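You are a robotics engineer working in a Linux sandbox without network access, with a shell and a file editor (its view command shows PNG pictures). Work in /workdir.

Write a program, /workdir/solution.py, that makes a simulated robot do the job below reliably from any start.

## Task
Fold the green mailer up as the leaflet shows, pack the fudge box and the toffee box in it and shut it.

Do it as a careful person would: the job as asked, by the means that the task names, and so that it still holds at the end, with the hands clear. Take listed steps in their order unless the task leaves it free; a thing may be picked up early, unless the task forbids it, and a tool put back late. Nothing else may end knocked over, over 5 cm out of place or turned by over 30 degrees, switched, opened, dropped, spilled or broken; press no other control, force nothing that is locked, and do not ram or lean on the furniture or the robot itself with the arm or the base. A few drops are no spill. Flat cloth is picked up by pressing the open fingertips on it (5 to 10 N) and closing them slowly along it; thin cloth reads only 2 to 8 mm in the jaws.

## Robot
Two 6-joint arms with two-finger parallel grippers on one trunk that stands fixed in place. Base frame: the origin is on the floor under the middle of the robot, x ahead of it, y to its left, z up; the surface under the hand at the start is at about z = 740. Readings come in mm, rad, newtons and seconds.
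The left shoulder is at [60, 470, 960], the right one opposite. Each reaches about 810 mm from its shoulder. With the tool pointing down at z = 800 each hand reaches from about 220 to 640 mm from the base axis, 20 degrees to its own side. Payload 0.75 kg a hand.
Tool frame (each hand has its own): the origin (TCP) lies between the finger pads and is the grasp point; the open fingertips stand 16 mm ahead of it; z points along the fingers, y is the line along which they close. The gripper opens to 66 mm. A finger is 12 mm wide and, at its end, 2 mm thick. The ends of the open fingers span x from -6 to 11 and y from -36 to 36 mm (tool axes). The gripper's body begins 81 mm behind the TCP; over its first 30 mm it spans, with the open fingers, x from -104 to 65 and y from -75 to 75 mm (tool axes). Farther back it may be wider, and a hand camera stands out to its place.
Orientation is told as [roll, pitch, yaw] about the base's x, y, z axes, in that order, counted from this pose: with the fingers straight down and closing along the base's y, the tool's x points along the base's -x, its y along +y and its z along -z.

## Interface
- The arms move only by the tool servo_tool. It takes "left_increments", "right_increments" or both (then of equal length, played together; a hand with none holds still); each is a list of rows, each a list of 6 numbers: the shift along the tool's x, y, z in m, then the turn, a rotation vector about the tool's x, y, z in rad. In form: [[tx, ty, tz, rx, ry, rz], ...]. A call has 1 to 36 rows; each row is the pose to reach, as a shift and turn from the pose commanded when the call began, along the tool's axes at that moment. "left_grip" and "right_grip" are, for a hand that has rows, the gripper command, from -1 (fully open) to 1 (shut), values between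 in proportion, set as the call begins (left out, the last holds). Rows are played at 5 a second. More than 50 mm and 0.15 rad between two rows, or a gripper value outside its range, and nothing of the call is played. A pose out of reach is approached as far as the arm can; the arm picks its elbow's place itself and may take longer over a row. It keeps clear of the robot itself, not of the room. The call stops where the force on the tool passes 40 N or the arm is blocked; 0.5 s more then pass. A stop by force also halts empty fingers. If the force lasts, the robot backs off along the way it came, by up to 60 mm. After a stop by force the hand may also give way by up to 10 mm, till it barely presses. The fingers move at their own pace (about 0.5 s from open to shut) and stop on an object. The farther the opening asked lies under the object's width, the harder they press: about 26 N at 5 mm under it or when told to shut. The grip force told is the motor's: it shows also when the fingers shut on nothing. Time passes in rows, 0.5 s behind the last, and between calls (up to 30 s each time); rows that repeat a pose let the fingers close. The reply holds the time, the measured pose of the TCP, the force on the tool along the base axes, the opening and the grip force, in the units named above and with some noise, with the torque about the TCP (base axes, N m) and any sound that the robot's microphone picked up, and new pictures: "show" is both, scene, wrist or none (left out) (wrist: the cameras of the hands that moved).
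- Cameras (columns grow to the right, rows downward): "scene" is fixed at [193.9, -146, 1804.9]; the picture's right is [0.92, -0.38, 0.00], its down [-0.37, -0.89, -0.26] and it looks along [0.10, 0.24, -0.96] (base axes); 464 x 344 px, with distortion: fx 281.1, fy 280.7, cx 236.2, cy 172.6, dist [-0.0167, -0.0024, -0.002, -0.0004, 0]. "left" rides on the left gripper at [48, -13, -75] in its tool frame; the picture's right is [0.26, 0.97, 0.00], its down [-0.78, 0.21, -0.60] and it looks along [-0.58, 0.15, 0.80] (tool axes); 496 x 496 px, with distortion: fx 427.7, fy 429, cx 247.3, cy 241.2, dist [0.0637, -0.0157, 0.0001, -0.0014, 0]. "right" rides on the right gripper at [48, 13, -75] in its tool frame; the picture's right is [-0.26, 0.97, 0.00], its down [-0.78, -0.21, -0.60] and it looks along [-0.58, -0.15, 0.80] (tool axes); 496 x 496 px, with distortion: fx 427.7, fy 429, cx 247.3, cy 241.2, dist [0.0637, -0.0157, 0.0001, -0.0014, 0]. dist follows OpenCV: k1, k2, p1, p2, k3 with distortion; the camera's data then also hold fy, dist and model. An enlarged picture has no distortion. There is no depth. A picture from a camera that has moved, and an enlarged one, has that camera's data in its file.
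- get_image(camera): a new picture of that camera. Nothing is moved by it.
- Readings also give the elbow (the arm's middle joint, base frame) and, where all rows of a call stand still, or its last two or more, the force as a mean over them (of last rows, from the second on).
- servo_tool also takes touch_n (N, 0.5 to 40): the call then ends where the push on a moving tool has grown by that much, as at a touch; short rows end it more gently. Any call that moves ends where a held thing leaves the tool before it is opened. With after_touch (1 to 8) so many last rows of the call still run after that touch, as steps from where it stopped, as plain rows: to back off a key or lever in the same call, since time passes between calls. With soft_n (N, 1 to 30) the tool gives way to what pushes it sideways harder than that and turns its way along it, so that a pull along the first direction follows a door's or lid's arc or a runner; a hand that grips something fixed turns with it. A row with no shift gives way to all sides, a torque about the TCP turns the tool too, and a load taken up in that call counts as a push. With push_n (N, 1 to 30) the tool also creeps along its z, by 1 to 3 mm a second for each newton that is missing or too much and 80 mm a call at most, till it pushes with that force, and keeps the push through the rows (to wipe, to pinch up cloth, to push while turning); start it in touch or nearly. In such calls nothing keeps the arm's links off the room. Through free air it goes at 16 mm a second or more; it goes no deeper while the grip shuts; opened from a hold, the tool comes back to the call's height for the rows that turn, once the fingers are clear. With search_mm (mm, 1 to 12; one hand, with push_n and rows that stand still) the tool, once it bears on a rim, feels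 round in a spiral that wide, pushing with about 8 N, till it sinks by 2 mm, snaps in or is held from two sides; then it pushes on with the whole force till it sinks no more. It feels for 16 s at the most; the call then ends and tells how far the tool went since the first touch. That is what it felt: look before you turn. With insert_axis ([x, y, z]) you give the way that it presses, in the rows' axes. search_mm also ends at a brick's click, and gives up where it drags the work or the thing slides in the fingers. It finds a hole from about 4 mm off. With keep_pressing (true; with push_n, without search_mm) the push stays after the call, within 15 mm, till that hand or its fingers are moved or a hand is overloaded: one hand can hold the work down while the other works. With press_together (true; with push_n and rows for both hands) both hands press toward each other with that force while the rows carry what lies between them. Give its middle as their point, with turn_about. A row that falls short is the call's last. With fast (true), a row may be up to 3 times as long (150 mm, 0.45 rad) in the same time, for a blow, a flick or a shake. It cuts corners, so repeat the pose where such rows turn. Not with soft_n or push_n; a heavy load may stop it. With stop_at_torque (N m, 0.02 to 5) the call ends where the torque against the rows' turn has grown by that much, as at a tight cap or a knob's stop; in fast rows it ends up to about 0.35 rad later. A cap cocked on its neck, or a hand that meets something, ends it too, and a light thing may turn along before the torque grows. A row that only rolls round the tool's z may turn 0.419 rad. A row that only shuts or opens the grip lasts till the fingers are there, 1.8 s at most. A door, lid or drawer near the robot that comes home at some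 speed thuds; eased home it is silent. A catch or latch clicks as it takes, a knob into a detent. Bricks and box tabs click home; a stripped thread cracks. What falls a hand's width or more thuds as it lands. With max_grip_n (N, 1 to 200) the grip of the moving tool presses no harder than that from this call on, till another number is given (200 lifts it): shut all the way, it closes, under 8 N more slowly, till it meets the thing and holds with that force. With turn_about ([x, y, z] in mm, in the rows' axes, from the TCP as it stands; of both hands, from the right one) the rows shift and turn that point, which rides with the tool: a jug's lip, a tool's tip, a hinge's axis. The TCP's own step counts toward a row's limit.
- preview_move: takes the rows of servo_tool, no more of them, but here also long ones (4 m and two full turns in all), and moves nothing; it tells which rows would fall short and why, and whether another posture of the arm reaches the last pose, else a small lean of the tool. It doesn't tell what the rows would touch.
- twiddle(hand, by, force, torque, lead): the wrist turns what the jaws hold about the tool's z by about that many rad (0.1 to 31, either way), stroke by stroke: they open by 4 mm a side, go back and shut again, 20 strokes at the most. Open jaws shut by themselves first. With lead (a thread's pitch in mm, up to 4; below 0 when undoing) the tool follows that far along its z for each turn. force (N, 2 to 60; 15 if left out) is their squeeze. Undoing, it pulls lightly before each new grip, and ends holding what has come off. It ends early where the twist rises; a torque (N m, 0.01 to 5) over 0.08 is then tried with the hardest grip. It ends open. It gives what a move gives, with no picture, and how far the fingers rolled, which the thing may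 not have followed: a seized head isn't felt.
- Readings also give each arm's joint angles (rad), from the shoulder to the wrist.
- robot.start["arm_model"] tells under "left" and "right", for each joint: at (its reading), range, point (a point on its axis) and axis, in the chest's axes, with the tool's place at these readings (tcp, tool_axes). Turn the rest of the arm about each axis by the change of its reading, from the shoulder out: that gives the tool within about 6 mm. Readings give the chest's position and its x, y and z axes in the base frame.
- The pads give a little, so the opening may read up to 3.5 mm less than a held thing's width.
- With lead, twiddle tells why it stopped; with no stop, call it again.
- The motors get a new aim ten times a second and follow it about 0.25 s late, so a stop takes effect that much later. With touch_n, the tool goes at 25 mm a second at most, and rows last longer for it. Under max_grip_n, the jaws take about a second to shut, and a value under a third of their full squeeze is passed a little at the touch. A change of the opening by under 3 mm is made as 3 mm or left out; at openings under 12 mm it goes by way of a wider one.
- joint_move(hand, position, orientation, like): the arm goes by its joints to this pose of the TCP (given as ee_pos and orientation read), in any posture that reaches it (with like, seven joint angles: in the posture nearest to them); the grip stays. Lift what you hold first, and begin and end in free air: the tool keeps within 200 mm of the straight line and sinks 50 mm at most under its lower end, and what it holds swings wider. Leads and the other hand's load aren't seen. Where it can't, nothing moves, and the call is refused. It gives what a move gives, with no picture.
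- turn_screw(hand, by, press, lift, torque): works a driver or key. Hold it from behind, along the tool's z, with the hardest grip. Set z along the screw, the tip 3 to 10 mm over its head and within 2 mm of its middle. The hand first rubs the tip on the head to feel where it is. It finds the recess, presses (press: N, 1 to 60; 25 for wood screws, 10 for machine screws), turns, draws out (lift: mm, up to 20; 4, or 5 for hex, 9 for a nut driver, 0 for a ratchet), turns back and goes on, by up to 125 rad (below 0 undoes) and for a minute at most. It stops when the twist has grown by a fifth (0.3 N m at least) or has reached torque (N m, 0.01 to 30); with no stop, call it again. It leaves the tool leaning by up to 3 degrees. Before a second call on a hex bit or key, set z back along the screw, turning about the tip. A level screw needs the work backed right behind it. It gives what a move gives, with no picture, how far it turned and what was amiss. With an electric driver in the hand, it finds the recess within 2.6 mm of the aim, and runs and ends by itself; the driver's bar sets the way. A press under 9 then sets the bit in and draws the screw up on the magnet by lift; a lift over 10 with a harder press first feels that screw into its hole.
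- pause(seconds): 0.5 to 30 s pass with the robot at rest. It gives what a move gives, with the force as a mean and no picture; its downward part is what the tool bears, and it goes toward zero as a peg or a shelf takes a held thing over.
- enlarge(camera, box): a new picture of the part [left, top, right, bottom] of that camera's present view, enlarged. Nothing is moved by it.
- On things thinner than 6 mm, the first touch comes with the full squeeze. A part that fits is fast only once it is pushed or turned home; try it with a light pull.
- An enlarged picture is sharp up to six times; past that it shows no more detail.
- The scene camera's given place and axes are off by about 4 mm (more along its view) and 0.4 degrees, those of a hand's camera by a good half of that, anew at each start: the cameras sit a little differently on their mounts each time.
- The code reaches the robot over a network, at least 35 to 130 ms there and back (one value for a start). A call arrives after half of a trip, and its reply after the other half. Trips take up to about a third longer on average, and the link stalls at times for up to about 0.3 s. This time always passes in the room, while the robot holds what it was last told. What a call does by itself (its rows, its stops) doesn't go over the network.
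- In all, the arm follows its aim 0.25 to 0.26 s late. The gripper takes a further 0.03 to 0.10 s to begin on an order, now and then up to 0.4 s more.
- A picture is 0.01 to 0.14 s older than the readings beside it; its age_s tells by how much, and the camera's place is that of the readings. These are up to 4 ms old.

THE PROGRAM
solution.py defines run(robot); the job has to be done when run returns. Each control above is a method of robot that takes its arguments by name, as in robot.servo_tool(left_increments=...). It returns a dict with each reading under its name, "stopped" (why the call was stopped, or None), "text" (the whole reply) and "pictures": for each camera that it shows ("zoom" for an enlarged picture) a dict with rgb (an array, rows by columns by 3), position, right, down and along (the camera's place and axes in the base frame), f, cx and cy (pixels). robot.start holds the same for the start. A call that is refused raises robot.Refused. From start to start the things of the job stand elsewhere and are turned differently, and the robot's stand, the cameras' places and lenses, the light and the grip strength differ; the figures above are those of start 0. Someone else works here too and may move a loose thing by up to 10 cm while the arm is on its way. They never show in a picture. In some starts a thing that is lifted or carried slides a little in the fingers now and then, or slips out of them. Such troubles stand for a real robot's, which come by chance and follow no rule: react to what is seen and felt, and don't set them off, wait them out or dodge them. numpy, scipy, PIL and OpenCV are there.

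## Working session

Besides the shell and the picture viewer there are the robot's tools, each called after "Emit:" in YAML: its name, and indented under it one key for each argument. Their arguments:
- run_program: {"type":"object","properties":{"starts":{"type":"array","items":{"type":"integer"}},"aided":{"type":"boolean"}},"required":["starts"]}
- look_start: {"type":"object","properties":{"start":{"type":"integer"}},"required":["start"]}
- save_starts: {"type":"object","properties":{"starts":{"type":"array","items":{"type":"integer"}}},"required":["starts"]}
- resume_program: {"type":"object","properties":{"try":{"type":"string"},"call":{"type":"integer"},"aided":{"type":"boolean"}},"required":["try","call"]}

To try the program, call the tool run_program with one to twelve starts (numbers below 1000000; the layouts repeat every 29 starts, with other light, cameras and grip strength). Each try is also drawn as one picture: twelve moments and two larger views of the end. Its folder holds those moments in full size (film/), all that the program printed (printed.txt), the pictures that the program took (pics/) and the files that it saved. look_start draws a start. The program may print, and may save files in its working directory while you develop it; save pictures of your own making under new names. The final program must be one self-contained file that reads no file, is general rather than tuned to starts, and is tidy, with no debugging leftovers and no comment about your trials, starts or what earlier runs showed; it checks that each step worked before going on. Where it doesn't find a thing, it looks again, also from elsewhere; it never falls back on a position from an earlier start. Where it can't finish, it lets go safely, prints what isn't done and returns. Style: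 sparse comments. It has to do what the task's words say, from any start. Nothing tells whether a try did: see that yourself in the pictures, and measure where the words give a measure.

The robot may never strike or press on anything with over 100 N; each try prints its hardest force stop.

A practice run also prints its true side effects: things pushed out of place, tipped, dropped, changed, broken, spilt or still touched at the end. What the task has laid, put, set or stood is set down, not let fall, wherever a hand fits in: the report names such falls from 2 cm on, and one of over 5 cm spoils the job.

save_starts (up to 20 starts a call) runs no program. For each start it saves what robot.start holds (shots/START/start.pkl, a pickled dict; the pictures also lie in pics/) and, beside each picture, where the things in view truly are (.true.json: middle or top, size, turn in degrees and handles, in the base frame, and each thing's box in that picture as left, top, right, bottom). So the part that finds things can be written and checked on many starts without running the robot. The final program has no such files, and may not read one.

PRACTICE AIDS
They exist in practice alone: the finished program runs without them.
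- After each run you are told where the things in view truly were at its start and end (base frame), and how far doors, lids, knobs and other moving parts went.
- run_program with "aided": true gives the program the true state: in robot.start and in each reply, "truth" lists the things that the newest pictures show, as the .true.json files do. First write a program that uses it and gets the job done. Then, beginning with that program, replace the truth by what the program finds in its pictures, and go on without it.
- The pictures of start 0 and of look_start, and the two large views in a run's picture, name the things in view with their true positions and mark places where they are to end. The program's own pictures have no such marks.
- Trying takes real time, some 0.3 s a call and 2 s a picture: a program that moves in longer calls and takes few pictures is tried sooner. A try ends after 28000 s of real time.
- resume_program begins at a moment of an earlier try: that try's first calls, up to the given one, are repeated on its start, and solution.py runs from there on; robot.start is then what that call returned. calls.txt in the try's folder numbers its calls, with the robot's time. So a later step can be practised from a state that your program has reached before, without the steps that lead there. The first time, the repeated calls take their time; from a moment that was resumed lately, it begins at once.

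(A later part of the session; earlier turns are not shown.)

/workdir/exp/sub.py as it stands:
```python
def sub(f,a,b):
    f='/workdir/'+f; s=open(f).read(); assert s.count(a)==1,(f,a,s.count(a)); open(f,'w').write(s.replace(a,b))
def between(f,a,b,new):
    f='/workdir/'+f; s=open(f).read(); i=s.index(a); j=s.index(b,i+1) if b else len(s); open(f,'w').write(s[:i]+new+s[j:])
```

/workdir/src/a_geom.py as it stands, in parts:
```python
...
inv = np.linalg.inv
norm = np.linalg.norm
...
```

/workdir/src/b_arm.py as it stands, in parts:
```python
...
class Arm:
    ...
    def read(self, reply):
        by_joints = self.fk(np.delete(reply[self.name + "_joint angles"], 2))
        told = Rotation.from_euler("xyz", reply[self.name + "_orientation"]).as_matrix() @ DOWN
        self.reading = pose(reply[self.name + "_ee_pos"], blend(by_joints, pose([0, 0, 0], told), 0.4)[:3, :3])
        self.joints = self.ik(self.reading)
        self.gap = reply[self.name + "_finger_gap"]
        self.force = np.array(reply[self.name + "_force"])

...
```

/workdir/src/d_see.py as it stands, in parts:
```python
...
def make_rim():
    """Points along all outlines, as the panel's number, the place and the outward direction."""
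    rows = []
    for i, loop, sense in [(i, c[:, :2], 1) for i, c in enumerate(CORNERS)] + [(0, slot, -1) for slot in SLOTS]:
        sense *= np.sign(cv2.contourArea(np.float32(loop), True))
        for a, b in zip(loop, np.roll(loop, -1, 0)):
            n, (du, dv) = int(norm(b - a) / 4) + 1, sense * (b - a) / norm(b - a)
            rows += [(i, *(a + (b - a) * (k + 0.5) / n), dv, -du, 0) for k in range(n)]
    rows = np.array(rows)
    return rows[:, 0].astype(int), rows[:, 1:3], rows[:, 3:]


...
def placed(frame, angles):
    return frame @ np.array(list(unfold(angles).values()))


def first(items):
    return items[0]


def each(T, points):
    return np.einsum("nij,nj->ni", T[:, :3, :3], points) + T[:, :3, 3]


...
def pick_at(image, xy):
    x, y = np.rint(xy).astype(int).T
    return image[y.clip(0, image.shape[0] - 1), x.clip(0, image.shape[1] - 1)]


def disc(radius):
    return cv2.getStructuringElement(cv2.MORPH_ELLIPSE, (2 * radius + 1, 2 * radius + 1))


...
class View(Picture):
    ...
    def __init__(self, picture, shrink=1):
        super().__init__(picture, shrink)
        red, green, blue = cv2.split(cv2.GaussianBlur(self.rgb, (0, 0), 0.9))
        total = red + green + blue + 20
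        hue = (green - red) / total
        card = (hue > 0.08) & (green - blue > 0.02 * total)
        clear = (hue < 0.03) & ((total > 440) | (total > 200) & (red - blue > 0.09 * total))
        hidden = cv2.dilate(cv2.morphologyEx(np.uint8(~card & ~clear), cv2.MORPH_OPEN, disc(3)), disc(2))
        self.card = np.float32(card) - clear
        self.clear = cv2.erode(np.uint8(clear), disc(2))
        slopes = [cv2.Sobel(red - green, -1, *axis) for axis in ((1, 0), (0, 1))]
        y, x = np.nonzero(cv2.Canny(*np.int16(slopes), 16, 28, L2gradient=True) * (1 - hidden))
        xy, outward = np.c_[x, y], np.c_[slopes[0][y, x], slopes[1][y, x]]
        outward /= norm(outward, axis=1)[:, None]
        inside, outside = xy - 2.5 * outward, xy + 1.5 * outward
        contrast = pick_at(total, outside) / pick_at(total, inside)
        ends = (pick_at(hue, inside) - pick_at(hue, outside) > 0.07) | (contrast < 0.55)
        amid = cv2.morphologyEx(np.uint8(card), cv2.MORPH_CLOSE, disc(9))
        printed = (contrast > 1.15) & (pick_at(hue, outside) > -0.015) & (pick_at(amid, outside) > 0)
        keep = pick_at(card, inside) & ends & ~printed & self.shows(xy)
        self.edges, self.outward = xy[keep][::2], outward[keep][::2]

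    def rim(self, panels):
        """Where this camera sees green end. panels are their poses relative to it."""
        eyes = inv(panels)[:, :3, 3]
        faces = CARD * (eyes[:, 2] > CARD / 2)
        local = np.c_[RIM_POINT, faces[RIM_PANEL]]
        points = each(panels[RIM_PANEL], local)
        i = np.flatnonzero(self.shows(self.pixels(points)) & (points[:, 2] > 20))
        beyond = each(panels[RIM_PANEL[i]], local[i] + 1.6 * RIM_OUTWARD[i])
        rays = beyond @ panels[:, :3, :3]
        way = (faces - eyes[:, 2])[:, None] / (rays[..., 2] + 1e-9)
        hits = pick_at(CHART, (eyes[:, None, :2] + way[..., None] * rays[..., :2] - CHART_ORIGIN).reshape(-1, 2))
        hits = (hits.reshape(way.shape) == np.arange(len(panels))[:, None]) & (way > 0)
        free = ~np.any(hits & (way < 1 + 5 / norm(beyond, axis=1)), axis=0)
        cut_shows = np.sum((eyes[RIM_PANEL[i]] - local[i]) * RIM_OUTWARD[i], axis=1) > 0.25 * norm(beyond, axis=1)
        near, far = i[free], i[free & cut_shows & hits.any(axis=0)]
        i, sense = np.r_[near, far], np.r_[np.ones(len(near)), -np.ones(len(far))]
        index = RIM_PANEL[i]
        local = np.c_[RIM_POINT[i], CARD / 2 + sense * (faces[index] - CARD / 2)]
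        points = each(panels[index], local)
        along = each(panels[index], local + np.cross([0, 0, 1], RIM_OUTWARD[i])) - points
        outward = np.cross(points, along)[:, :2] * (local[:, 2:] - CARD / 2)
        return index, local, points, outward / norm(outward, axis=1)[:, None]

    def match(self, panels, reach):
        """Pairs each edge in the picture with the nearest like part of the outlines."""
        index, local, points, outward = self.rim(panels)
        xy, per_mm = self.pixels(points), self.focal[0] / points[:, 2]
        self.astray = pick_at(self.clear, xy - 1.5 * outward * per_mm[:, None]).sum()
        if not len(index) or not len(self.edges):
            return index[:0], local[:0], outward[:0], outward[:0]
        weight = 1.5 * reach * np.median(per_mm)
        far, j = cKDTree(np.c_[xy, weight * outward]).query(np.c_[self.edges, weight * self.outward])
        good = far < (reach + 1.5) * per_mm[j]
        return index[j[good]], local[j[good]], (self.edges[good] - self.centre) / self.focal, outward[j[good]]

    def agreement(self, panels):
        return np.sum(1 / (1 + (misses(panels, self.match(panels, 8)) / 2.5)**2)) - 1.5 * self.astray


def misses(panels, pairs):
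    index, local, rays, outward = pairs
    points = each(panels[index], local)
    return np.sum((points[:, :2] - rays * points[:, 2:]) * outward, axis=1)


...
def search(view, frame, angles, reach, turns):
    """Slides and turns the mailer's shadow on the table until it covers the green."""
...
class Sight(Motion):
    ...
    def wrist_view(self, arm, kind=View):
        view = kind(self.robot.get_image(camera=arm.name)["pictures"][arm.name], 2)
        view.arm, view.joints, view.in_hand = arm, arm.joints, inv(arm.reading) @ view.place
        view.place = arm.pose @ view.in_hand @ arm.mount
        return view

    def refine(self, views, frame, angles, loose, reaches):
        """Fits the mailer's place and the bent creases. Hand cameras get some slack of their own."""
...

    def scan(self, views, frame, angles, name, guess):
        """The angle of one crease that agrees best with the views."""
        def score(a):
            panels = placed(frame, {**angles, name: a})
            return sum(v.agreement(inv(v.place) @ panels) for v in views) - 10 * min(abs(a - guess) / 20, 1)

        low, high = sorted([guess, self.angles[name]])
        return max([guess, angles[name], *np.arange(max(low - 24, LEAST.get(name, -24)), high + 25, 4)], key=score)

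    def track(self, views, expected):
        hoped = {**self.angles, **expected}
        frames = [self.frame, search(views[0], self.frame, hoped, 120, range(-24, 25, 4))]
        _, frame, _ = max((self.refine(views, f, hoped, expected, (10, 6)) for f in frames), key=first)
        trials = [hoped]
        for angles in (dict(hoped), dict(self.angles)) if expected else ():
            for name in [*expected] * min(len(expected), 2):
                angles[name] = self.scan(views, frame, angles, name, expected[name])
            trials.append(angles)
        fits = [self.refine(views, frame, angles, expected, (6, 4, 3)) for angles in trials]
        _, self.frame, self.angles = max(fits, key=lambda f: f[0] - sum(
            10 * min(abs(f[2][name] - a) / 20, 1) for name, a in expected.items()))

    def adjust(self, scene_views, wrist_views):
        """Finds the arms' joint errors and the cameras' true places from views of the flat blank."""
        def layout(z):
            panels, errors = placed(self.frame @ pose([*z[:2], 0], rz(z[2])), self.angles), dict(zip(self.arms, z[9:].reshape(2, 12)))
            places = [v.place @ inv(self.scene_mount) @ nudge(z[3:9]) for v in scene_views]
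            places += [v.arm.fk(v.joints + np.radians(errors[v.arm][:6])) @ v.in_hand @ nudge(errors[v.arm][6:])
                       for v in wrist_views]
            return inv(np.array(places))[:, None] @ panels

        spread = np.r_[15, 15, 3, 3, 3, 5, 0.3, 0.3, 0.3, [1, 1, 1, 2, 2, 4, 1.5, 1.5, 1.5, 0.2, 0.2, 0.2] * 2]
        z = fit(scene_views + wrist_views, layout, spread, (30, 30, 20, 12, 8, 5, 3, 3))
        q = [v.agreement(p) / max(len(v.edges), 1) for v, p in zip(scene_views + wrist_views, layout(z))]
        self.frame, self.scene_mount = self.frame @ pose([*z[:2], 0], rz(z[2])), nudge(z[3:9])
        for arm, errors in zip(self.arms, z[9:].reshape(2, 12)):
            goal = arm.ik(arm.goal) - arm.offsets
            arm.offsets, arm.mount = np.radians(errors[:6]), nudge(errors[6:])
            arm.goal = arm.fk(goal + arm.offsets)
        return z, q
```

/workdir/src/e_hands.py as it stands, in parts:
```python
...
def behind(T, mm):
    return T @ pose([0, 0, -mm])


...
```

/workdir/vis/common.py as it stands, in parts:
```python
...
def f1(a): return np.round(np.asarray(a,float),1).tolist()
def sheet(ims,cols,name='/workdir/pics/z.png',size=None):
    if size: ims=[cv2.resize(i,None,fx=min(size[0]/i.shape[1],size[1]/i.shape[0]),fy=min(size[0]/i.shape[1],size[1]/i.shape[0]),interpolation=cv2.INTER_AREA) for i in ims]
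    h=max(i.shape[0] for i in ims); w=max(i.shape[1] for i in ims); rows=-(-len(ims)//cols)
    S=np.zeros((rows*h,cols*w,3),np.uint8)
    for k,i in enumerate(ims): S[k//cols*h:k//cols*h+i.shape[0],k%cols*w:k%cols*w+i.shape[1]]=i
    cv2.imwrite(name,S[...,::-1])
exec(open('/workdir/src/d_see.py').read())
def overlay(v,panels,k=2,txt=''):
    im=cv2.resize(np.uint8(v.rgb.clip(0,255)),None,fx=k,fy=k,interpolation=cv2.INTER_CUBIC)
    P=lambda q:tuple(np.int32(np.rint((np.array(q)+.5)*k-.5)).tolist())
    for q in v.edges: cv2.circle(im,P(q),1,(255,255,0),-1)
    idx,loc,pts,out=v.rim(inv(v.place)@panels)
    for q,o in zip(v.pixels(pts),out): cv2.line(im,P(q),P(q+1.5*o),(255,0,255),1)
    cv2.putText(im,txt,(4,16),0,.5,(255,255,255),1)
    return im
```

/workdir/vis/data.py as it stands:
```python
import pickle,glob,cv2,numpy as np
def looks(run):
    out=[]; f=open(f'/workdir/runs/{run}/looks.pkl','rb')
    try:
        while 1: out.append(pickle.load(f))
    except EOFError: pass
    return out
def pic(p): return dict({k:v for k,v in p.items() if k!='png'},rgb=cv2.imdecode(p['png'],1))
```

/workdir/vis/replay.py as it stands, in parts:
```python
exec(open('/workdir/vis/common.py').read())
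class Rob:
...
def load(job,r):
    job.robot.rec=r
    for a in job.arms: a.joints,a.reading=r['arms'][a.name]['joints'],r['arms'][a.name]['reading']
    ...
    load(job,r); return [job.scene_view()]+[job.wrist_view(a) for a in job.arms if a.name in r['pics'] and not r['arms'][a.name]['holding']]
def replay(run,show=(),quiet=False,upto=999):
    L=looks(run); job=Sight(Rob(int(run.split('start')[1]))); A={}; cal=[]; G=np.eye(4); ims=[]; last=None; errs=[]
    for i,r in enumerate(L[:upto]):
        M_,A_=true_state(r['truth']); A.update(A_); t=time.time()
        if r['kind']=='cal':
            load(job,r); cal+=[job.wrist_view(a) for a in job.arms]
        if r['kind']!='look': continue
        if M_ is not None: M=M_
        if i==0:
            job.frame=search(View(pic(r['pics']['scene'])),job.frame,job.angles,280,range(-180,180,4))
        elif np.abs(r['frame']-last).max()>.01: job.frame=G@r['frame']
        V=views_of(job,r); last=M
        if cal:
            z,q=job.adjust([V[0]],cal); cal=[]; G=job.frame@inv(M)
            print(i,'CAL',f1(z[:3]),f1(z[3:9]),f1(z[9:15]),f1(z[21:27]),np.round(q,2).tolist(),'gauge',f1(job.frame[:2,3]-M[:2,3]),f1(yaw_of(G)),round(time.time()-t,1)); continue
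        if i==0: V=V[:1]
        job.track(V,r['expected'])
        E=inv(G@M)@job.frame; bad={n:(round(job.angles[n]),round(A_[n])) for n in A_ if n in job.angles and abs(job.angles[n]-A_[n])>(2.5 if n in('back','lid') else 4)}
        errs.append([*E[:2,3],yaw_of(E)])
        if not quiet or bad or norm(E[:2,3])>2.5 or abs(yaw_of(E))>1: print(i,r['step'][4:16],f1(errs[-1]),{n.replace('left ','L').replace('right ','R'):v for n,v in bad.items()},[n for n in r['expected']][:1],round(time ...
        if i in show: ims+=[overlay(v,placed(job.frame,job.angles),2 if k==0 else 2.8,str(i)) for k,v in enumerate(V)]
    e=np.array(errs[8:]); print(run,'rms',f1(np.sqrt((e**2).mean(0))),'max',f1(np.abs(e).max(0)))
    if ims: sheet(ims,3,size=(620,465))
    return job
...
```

View /workdir/pics/z.png

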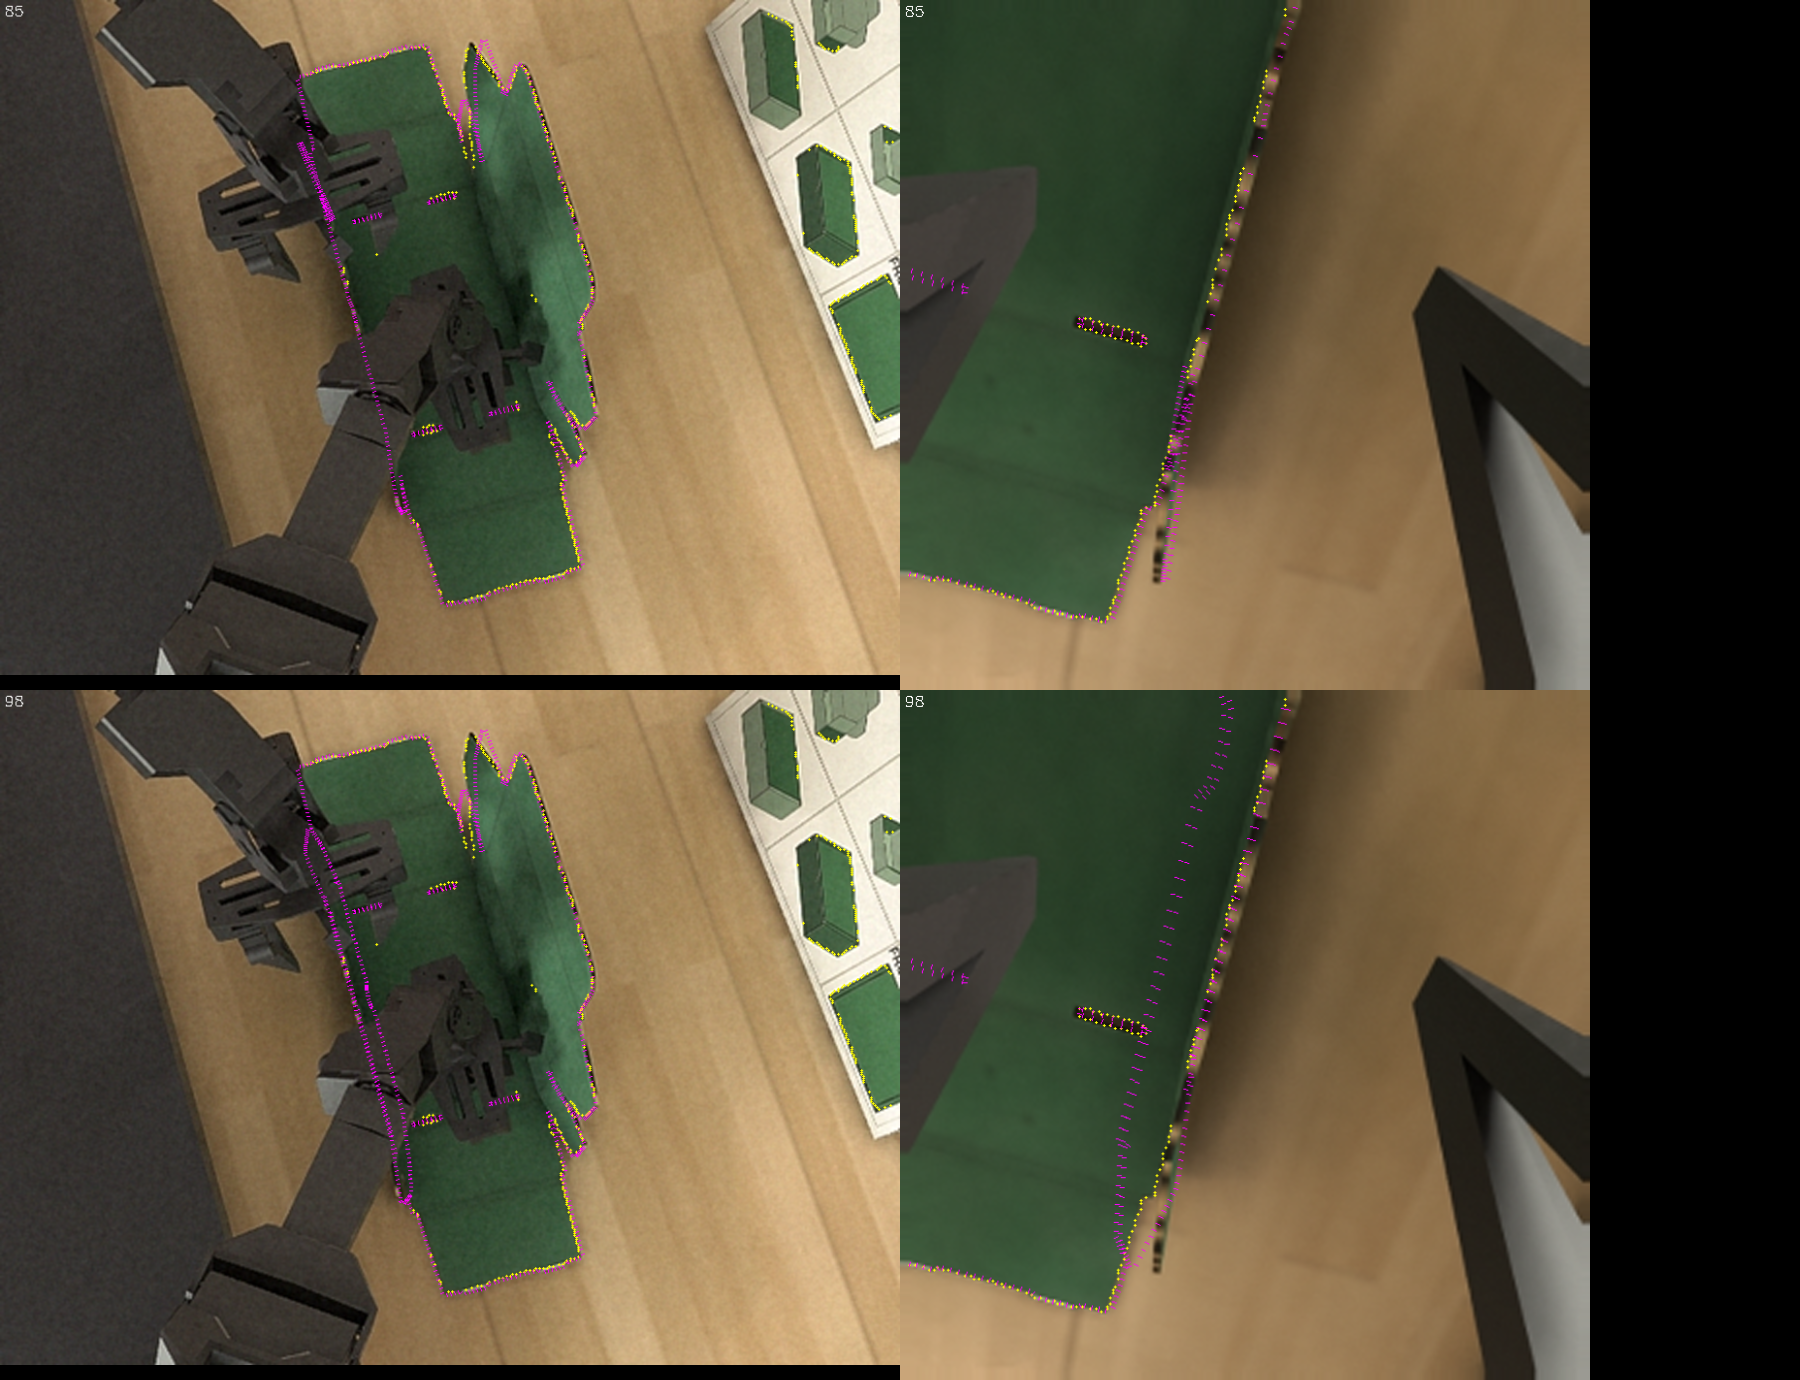

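```bash
cd /workdir && python3 - <<'E'
exec(open('/workdir/exp/sub.py').read())
f='src/d_see.py'
sub(f,'''        self.clear = cv2.erode(np.uint8(clear), disc(2))
''','')
sub(f,'''        self.edges, self.outward = xy[keep][::2], outward[keep][::2]
''','''        self.edges, self.outward = xy[keep][::2], outward[keep][::2]
        card[y[keep], x[keep]] = False
        self.in_clear, self.in_card = (cv2.distanceTransform(np.uint8(m), cv2.DIST_L2, 3) for m in (clear, card))
''')
sub(f,'''        near, far = i[free], i[free & cut_shows & hits.any(axis=0)]
        i, sense = np.r_[near, far], np.r_[np.ones(len(near)), -np.ones(len(far))]
''','''        behind = hits.any(axis=0)
        near, far = i[free], i[free & cut_shows & behind]
        i, sense = np.r_[near, far], np.r_[np.ones(len(near)), -np.ones(len(far))]
        plain = np.r_[~behind[free], np.ones(len(far), bool)]
''')
sub(f,'return index, local, points, outward / norm(outward, axis=1)[:, None]','return index, local, points, outward / norm(outward, axis=1)[:, None], plain')
sub(f,'index, local, points, outward = self.rim(panels)','index, local, points, outward, plain = self.rim(panels)')
sub(f,'''        self.astray = pick_at(self.clear, xy - 1.5 * outward * per_mm[:, None]).sum()
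''','''        off, on = (np.clip((pick_at(m, xy) - 1) / per_mm / 2 - 0.75, 0, 1) for m in (self.in_clear, self.in_card))
        self.astray = np.sum(1.5 * off + 0.7 * on * plain)
''')
sub(f,'- 1.5 * self.astray','- self.astray')
sub(f,'''    rows = []
    for i, loop, sense''','''    rows = []
    for i, loop, sense''')
between(f,'    def scan(self','    def adjust','''    def scan(self, views, frame, angles, name, guess):
        """The angle of one crease that agrees best with the views."""
        def score(a):
            panels = placed(frame, {**angles, name: a})
            return sum(v.agreement(inv(v.place) @ panels) for v in views) - surprise(a - guess)

        return max([guess, angles[name], *range(*RANGES[name.split()[-1]], 4)], key=score)

    def track(self, views, expected):
        def merit(found):
            score, frame, angles = found
            moved = norm(frame[:3, 3] - self.frame[:3, 3])
            return score - 1.5 * surprise(moved / 2) - sum(surprise(angles[name] - a) for name, a in expected.items())

        guesses = [{**self.angles, **expected}] + [dict(self.angles)] * bool(expected)
        _, frame, angles = max((self.refine(views, frame, angles, expected, (10, 6)) for angles in guesses for frame in (
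            self.frame, search(views[0], self.frame, angles, 120, range(-24, 25, 4)))), key=merit)
        trials = [dict(guesses[0])]
        for angles in guesses if expected else ():
            for name in [*expected] * min(len(expected), 2):
                angles[name] = self.scan(views, frame, angles, name, expected[name])
            trials.append(angles)
        _, self.frame, self.angles = max((self.refine(views, frame, a, expected, (6, 4, 3)) for a in trials), key=merit)

''')
between(f,'LEAST = ','\n\n\n','''RANGES = {"front": (0, 110), "back": (0, 110), "lid": (-48, 95), "tuck": (-8, 110), "ear": (-20, 130),
          "outer": (0, 100), "top": (0, 95), "inner": (0, 115), "wing": (-12, 110)}''')
between(f,'def first(','def each','''def surprise(change):
    """How much evidence it takes to believe in such a change."""
    return 25 * change**2 / (change**2 + 100)


''')
sub('vis/common.py','idx,loc,pts,out=','idx,loc,pts,out,pl=')
sub('vis/replay.py',"        job.track(V,r['expected'])\n","""        ex=dict(r['expected'])
        if r['angles']['front']==15: job.angles['front']=15
        if 'back' in ex and r['step']=='the back wall': ex={'lid':job.angles['lid'],'left wing':job.angles['left wing'],**ex}
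        if 'left back ear' in ex and 'right back ear' in ex: ex.update({'left back ear':-12,'right back ear':-12})
        if 'left front ear' in ex and 'right front ear' in ex: ex.update({'left front ear':-8,'right front ear':-8})
        if i in DOUBT: ex={**{n:job.angles[n] for n in job.angles if DOUBT[i] in n},**ex}
        job.track(V,ex)
""")
sub('vis/replay.py',"def replay(","DOUBT={}\ndef replay(")
sub('vis/replay.py',"""bad={n:(round(job.angles[n]),round(A_[n])) for n in A_ if n in job.angles and abs(job.angles[n]-A_[n])>(2.5 if n in('back','lid') else 4)}
""","""bad={n:(round(job.angles[n]),round(A_[n])) for n in A_ if n in job.angles and abs(job.angles[n]-A_[n])>(3 if n in('back','lid') else 4 if n=='front' else 8) and (n not in told or abs(told[n]-job.angles[n]+A_[n])>3)}
        told.update({n:a-b for n,(a,b) in bad.items()})
""")
sub('vis/replay.py',"errs=[]\n","errs=[]; told={}\n")
sub('vis/replay.py',"print(i,'CAL',f1(z[:3]),f1(z[3:9]),f1(z[9:15]),f1(z[21:27]),np.round(q,2).tolist(),","print(i,'CAL',f1(z[9:15]),f1(z[21:27]),round(np.median(q),2),")
E
cat > vis/all.sh <<'E'
#!/bin/bash
export OMP_NUM_THREADS=1 OPENBLAS_NUM_THREADS=1
echo "$@" | tr ' ' '\n' | xargs -P2 -I{} sh -c 'python3 /workdir/vis/replay.py {} "()" q > /tmp/rp_{}.txt 2>&1'
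for r in "$@"; do cut -c1-190 /tmp/rp_$r.txt; done
E
chmod +x vis/all.sh; vis/all.sh 068_start0 068_start2 068_start15 068_start18 067_start0 067_start2 067_start15 067_start18
```

```text
0 ng out the w [4.2, 8.0, -0.4] {} [] 0.9
7 CAL [-0.8, -0.2, 0.3, 1.6, -0.3, 2.9] [-0.0, -0.1, -0.3, 1.4, -0.4, -0.1] 0.89 gauge [0.1, 0.3] 0.2 1.1
28 CAL [-0.8, 0.2, -0.1, 1.5, -0.2, 2.9] [-0.1, 0.4, -0.8, 1.5, -0.3, -0.3] 0.88 gauge [2.0, 0.5] 0.2 1.0
36 back wall [-0.6, 0.8, 0.0] {'back': (93, 84)} [] 0.4
37 back wall [-0.5, 0.3, -0.0] {'back': (93, 79), 'lid': (3, 7)} [] 0.3
068_start0 rms [0.3, 0.3, 0.2] max [0.7, 0.8, 0.4]
0 ng out the w [3.2, 8.7, -0.0] {} [] 0.8
7 CAL [0.8, 0.3, 0.1, -1.3, -2.3, -1.2] [-0.6, -0.3, 0.2, 1.1, -0.4, -0.6] 0.85 gauge [3.2, 0.6] -0.2 0.8
24 CAL [0.9, 0.4, -0.0, -1.3, -2.3, -1.4] [-0.6, -0.2, 0.2, 1.1, -0.4, -0.7] 0.86 gauge [2.8, -0.2] -0.3 0.9
32 back wall [0.2, -4.2, -0.0] {} ['back'] 3.5
33 back wall [0.0, -2.7, -0.0] {} [] 0.3
54 right side w [-0.1, -1.1, -0.1] {'front': (83, 88)} ['right outer'] 2.6
77 ting the lid [-0.8, -1.1, -0.2] {'lid': (87, 91)} ['lid'] 1.5
068_start2 rms [0.3, 1.3, 0.1] max [0.9, 4.2, 0.3]
0 ng out the w [5.4, 15.4, -0.4] {} [] 0.5
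7 CAL [-1.0, 0.2, -0.1, 2.5, 1.4, -2.0] [0.3, 0.1, -0.1, -0.4, 0.8, 1.6] 0.88 gauge [-2.2, -1.1] 0.2 0.7
25 CAL [-1.2, 0.1, 0.1, 2.6, 1.4, -2.1] [0.5, 0.3, -0.4, -0.5, 0.8, 1.6] 0.88 gauge [-2.2, 0.0] 0.1 0.7
31 back wall [-0.8, 0.5, 0.1] {'back': (98, 95), 'lid': (-4, 1)} ['back'] 4.7
33 back wall [-0.5, 1.0, -0.2] {'back': (98, 88)} [] 0.2
34 back wall [-0.1, 0.7, 0.4] {'Lwing': (-3, 5)} [] 0.2
35 back wall [-0.4, 0.4, 0.1] {'Lwing': (-3, 9)} [] 0.2
40 front wall [-0.7, 0.5, 0.1] {'Lfront ear': (4, -7)} ['front'] 1.9
51 right side w [-0.0, 0.2, 0.2] {'front': (85, 92), 'Rfront ear': (88, 153), 'Router': (28, 86), 'Rinner': (11, 64)} [] 0.2
52 right side w [-0.2, 0.3, 0.3] {'Router': (28, 46), 'Rtop': (41, 55), 'Rinner': (11, 37)} [] 0.3
54 right side w [-0.2, 0.5, 0.1] {'Rtop': (85, 69), 'Rinner': (95, 109)} ['right outer'] 2.0
56 ing the lid  [0.0, 0.2, 0.1] {'Rtop': (85, 57), 'Rinner': (95, 84)} ['back'] 1.8
59 left side wa [-1.5, 0.6, 0.0] {'Ltop': (87, 69), 'Linner': (88, 109), 'Rtop': (85, 61), 'Rinner': (95, 80)} ['left outer'] 2.1
61 left wing [-1.3, 0.6, 0.1] {'Router': (86, 51), 'Rtop': (85, 52), 'Rinner': (95, 61)} [] 0.3
76 ting the lid [-1.7, 0.7, 0.4] {'lid': (-14, -18), 'Rfront ear': (88, 111), 'Rback ear': (87, 111)} ['lid'] 2.7
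77 ting the lid [-1.1, 1.2, 0.2] {'Ltop': (87, 76), 'Rinner': (96, 65)} ['lid'] 3.3
81 ting the lid [-1.4, 0.6, 0.1] {'Lwing': (94, 76)} ['lid'] 2.6
84 ting the lid [-1.1, 0.8, 0.0] {'Router': (86, 48)} [] 0.3
068_start15 rms [0.7, 0.6, 0.2] max [1.7, 1.2, 0.4]
0 ng out the w [10.7, 14.9, -0.4] {} [] 0.5
7 CAL [1.4, -0.3, 0.4, -1.8, -2.0, -2.9] [-1.9, -0.2, 0.4, 3.3, 2.3, 3.4] 0.7 gauge [-4.2, 0.0] -0.9 0.6
25 CAL [1.3, -0.0, -0.1, -1.8, -2.0, -2.8] [-2.5, 0.5, -0.4, 3.0, 2.6, 3.0] 0.74 gauge [3.0, -0.6] -0.5 0.6
38 CAL [1.3, 0.1, -0.1, -1.8, -1.9, -2.8] [-2.2, 0.1, 0.1, 3.4, 2.4, 2.8] 0.74 gauge [1.9, -0.6] -0.8 0.6
068_start18 rms [0.2, 0.2, 0.1] max [0.4, 0.4, 0.2]
0 ng out the w [4.2, 8.0, -0.4] {} [] 0.5
7 CAL [-0.8, 0.0, 0.1, 1.6, -0.2, 3.0] [-0.0, -0.1, -0.3, 1.4, -0.4, -0.1] 0.89 gauge [0.0, -0.2] 0.2 0.6
28 CAL [-0.8, 0.2, -0.2, 1.6, -0.2, 3.0] [-0.2, 0.2, -0.6, 1.4, -0.3, -0.3] 0.88 gauge [2.2, -0.3] 0.0 0.6
067_start0 rms [0.3, 0.5, 0.2] max [0.9, 0.8, 0.4]
0 ng out the w [3.2, 8.7, -0.0] {} [] 0.6
7 CAL [0.8, 0.3, 0.1, -1.3, -2.3, -1.2] [-0.6, -0.3, 0.3, 1.1, -0.5, -0.7] 0.84 gauge [3.0, 0.5] -0.2 1.0
26 CAL [0.9, 0.4, -0.0, -1.3, -2.4, -1.4] [-0.6, -0.2, 0.3, 1.1, -0.4, -0.7] 0.87 gauge [2.8, -0.4] -0.2 0.9
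30 back wall [0.0, -3.2, -0.2] {} ['back'] 2.7
31 back wall [0.2, -3.3, -0.1] {} [] 0.2
53 right side w [0.7, -2.7, 0.2] {'Router': (28, 90), 'Rtop': (40, 99), 'Rinner': (9, 38)} [] 0.3
54 right side w [0.3, -1.1, 0.1] {'Router': (28, 50), 'Rtop': (40, 58)} [] 0.4
067_start2 rms [0.2, 1.6, 0.2] max [0.7, 3.3, 0.3]
0 ng out the w [5.4, 15.4, -0.4] {} [] 0.7
7 CAL [-1.0, 0.3, -0.2, 2.6, 1.5, -2.0] [0.3, 0.0, -0.1, -0.5, 0.8, 1.6] 0.88 gauge [-1.9, -1.3] 0.2 0.9
26 CAL [-1.0, 0.2, -0.1, 2.5, 1.4, -2.0] [0.4, 0.0, -0.1, -0.5, 0.8, 1.6] 0.9 gauge [-2.0, -1.1] 0.1 0.7
38 front wall [-0.3, 0.2, 0.1] {'Lfront ear': (7, -7)} ['front'] 2.0
067_start15 rms [0.3, 0.3, 0.1] max [0.7, 0.5, 0.2]
0 ng out the w [10.7, 14.9, -0.4] {} [] 0.8
7 CAL [1.4, -0.3, 0.4, -1.8, -2.0, -3.0] [-1.9, -0.1, 0.4, 3.3, 2.3, 3.4] 0.69 gauge [-4.3, 0.1] -0.9 0.7
14 ng out the w [-1.3, 2.6, -0.4] {} [] 0.2
32 CAL [1.2, 0.2, -0.2, -1.7, -1.8, -2.8] [-1.8, 0.4, -0.4, 3.0, 2.2, 3.6] 0.66 gauge [0.8, 0.2] -0.8 0.7
067_start18 rms [0.3, 0.2, 0.2] max [0.5, 0.5, 0.4]
```

```bash
cd /workdir && export OMP_NUM_THREADS=1 OPENBLAS_NUM_THREADS=1; grep -h "cal " runs/068_start18/log.txt; python3 - <<'E'
__name__='x'
exec(open('/workdir/vis/replay.py').read())
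job=replay('068_start18',(),True,26)
L=looks('068_start18'); ims=[]
for r in L[19:25]:
    load(job,r)
    for a in job.arms:
        v=job.wrist_view(a); P=inv(v.place)@placed(job.frame,job.angles); m=misses(P,v.match(P,8))
        ims.append(overlay(v,placed(job.frame,job.angles),1.8,f'{len(m)}/{len(v.edges)} {np.median(np.abs(m)):.2f} {v.agreement(P):.0f} {v.astray:.0f}'))
sheet(ims,4)
E
```

```text
#13 cal [-0.0, 0.0, -0.2] [1.2, 0.0, -0.0, -1.5, -1.9, -2.3] [-0.3, 0.9, 0.3, 1.4, -0.1, -0.7] 0.77
#102 cal [0.3, -0.0, -0.8] [1.5, 0.0, 0.0, -1.8, -2.0, -2.7] [-0.1, 0.3, -0.1, 2.9, -0.7, 4.3] 0.42
#140 cal [0.8, 0.0, -0.8] [1.4, 0.0, -0.1, -1.7, -1.9, -2.8] [-1.9, -0.3, 0.4, 3.4, 2.0, 3.0] 0.4
0 ng out the w [10.7, 14.9, -0.4] {} [] 0.5
7 CAL [1.4, -0.3, 0.4, -1.8, -2.0, -2.9] [-1.9, -0.2, 0.4, 3.3, 2.3, 3.4] 0.7 gauge [-4.2, 0.0] -0.9 0.6
25 CAL [1.3, -0.0, -0.1, -1.8, -2.0, -2.8] [-2.5, 0.5, -0.4, 3.0, 2.6, 3.0] 0.74 gauge [3.0, -0.6] -0.5 0.6<string>:40: RuntimeWarning: Mean of empty slice.
numpy/_core/_methods.py:144: RuntimeWarning: invalid value encountered in scalar divide
  ret = ret.dtype.type(ret / rcount)
Traceback (most recent call last):
  File "<stdin>", line 3, in <module>
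  File "<string>", line 40, in replay
ValueError: zero-size array to reduction operation maximum which has no identity
```

View /workdir/pics/z.png

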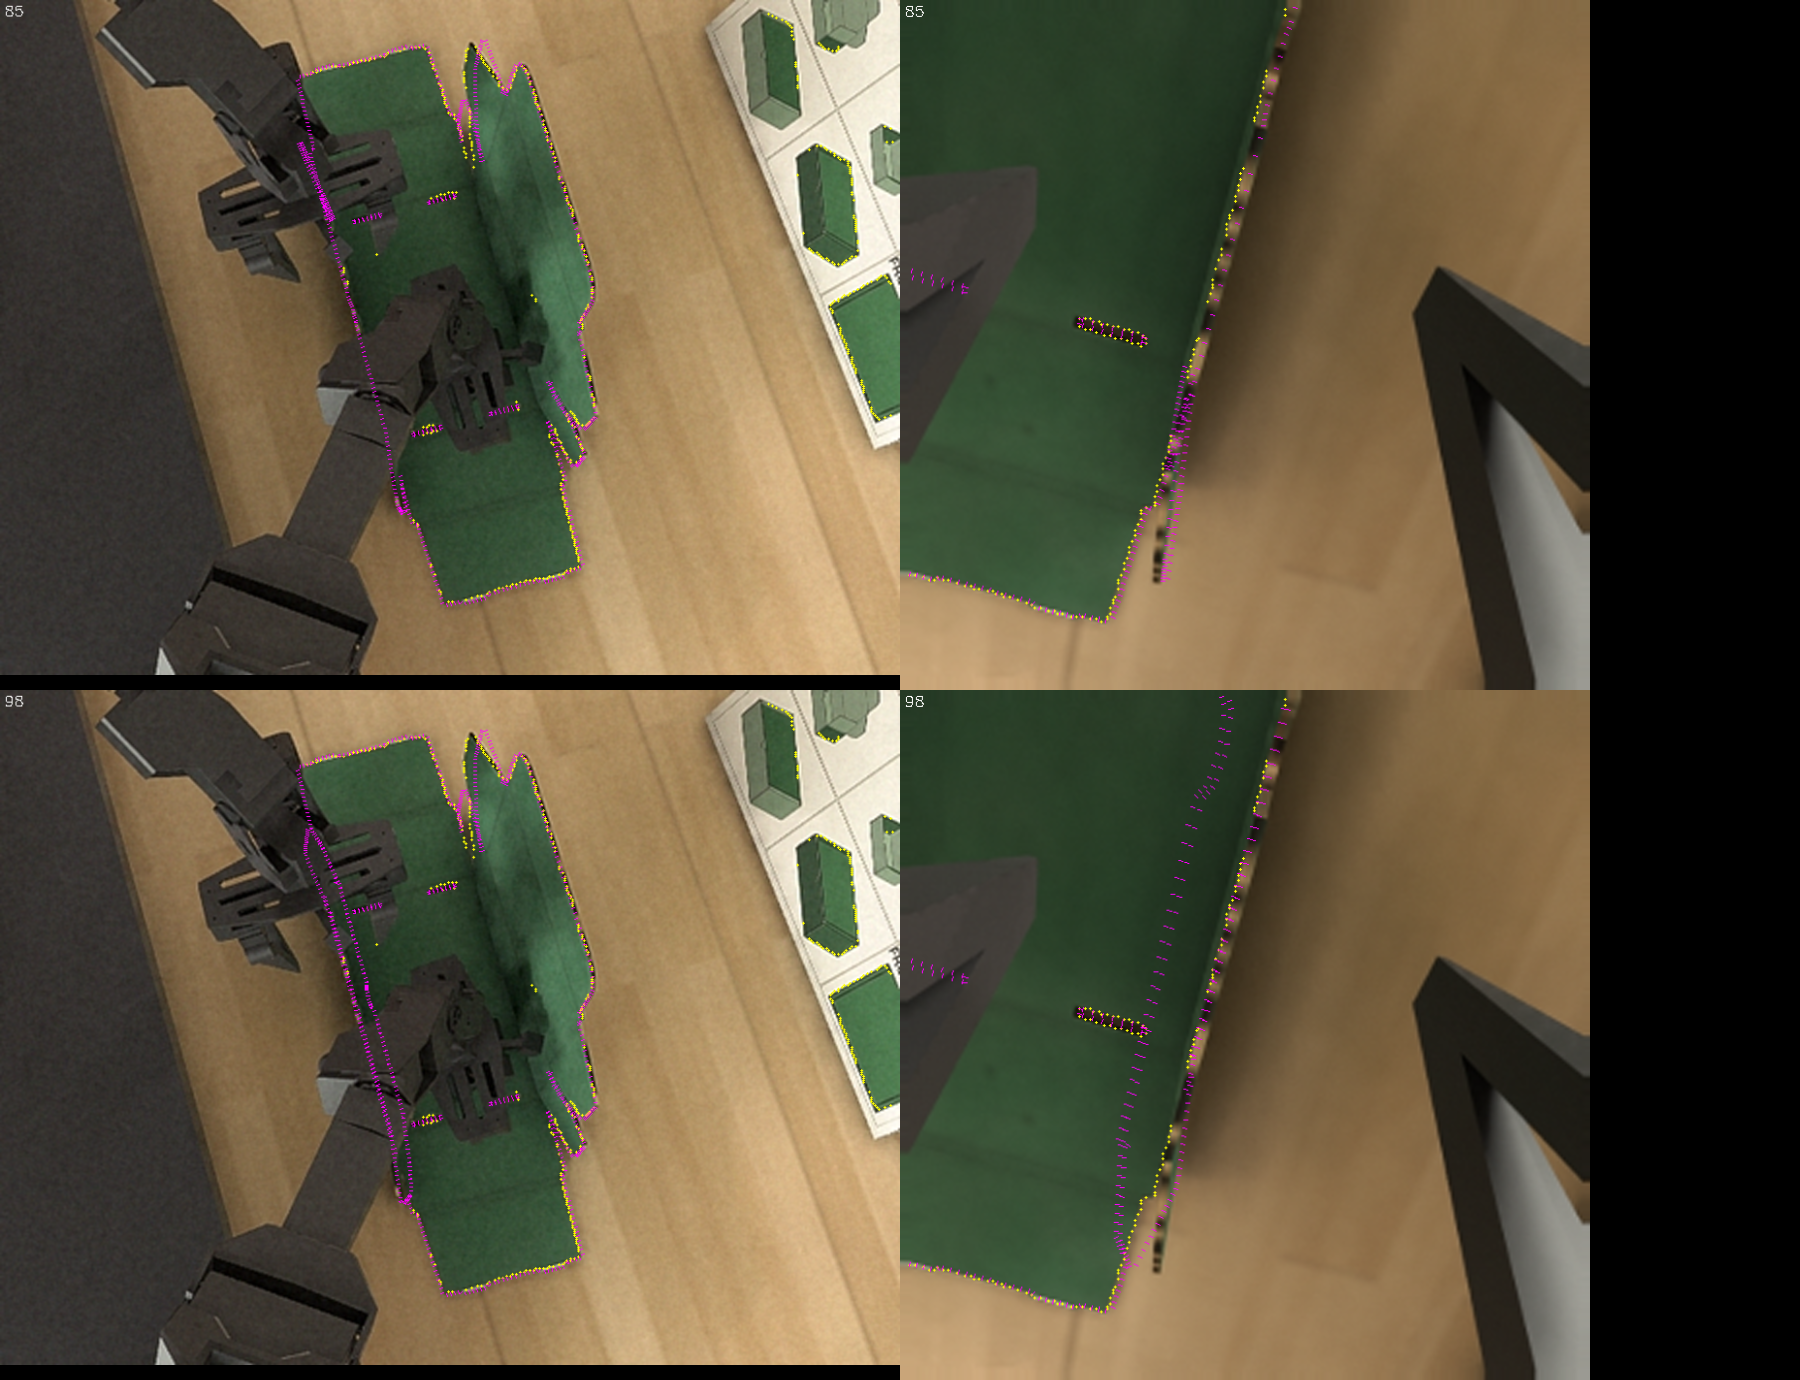

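```bash
cd /workdir && sed -i 's/e=np.array(errs\[8:\])/e=np.array(errs[8:] or errs)/' vis/replay.py; export OMP_NUM_THREADS=1 OPENBLAS_NUM_THREADS=1; python3 - <<'E'
__name__='x'
exec(open('/workdir/vis/replay.py').read())
job=replay('068_start18',(),True,26)
L=looks('068_start18'); ims=[]
for r in L[19:25]:
    load(job,r)
    for a in job.arms:
        v=job.wrist_view(a); P=inv(v.place)@placed(job.frame,job.angles); m=misses(P,v.match(P,8))
        ims.append(overlay(v,placed(job.frame,job.angles),1.8,f'{len(m)}/{len(v.edges)} {np.median(np.abs(m)):.2f} {v.agreement(P):.0f} {v.astray:.0f}'))
sheet(ims,4)
E
```

```text
0 ng out the w [10.7, 14.9, -0.4] {} [] 0.5
7 CAL [1.4, -0.3, 0.4, -1.8, -2.0, -2.9] [-1.9, -0.2, 0.4, 3.3, 2.3, 3.4] 0.7 gauge [-4.2, 0.0] -0.9 0.6
25 CAL [1.3, -0.0, -0.1, -1.8, -2.0, -2.8] [-2.5, 0.5, -0.4, 3.0, 2.6, 3.0] 0.74 gauge [3.0, -0.6] -0.5 0.9
068_start18 rms [3.8, 5.3, 0.2] max [10.7, 14.9, 0.4]
numpy/_core/fromnumeric.py:3860: RuntimeWarning: Mean of empty slice.
  return _methods._mean(a, axis=axis, dtype=dtype,
numpy/_core/_methods.py:144: RuntimeWarning: invalid value encountered in scalar divide
  ret = ret.dtype.type(ret / rcount)
```

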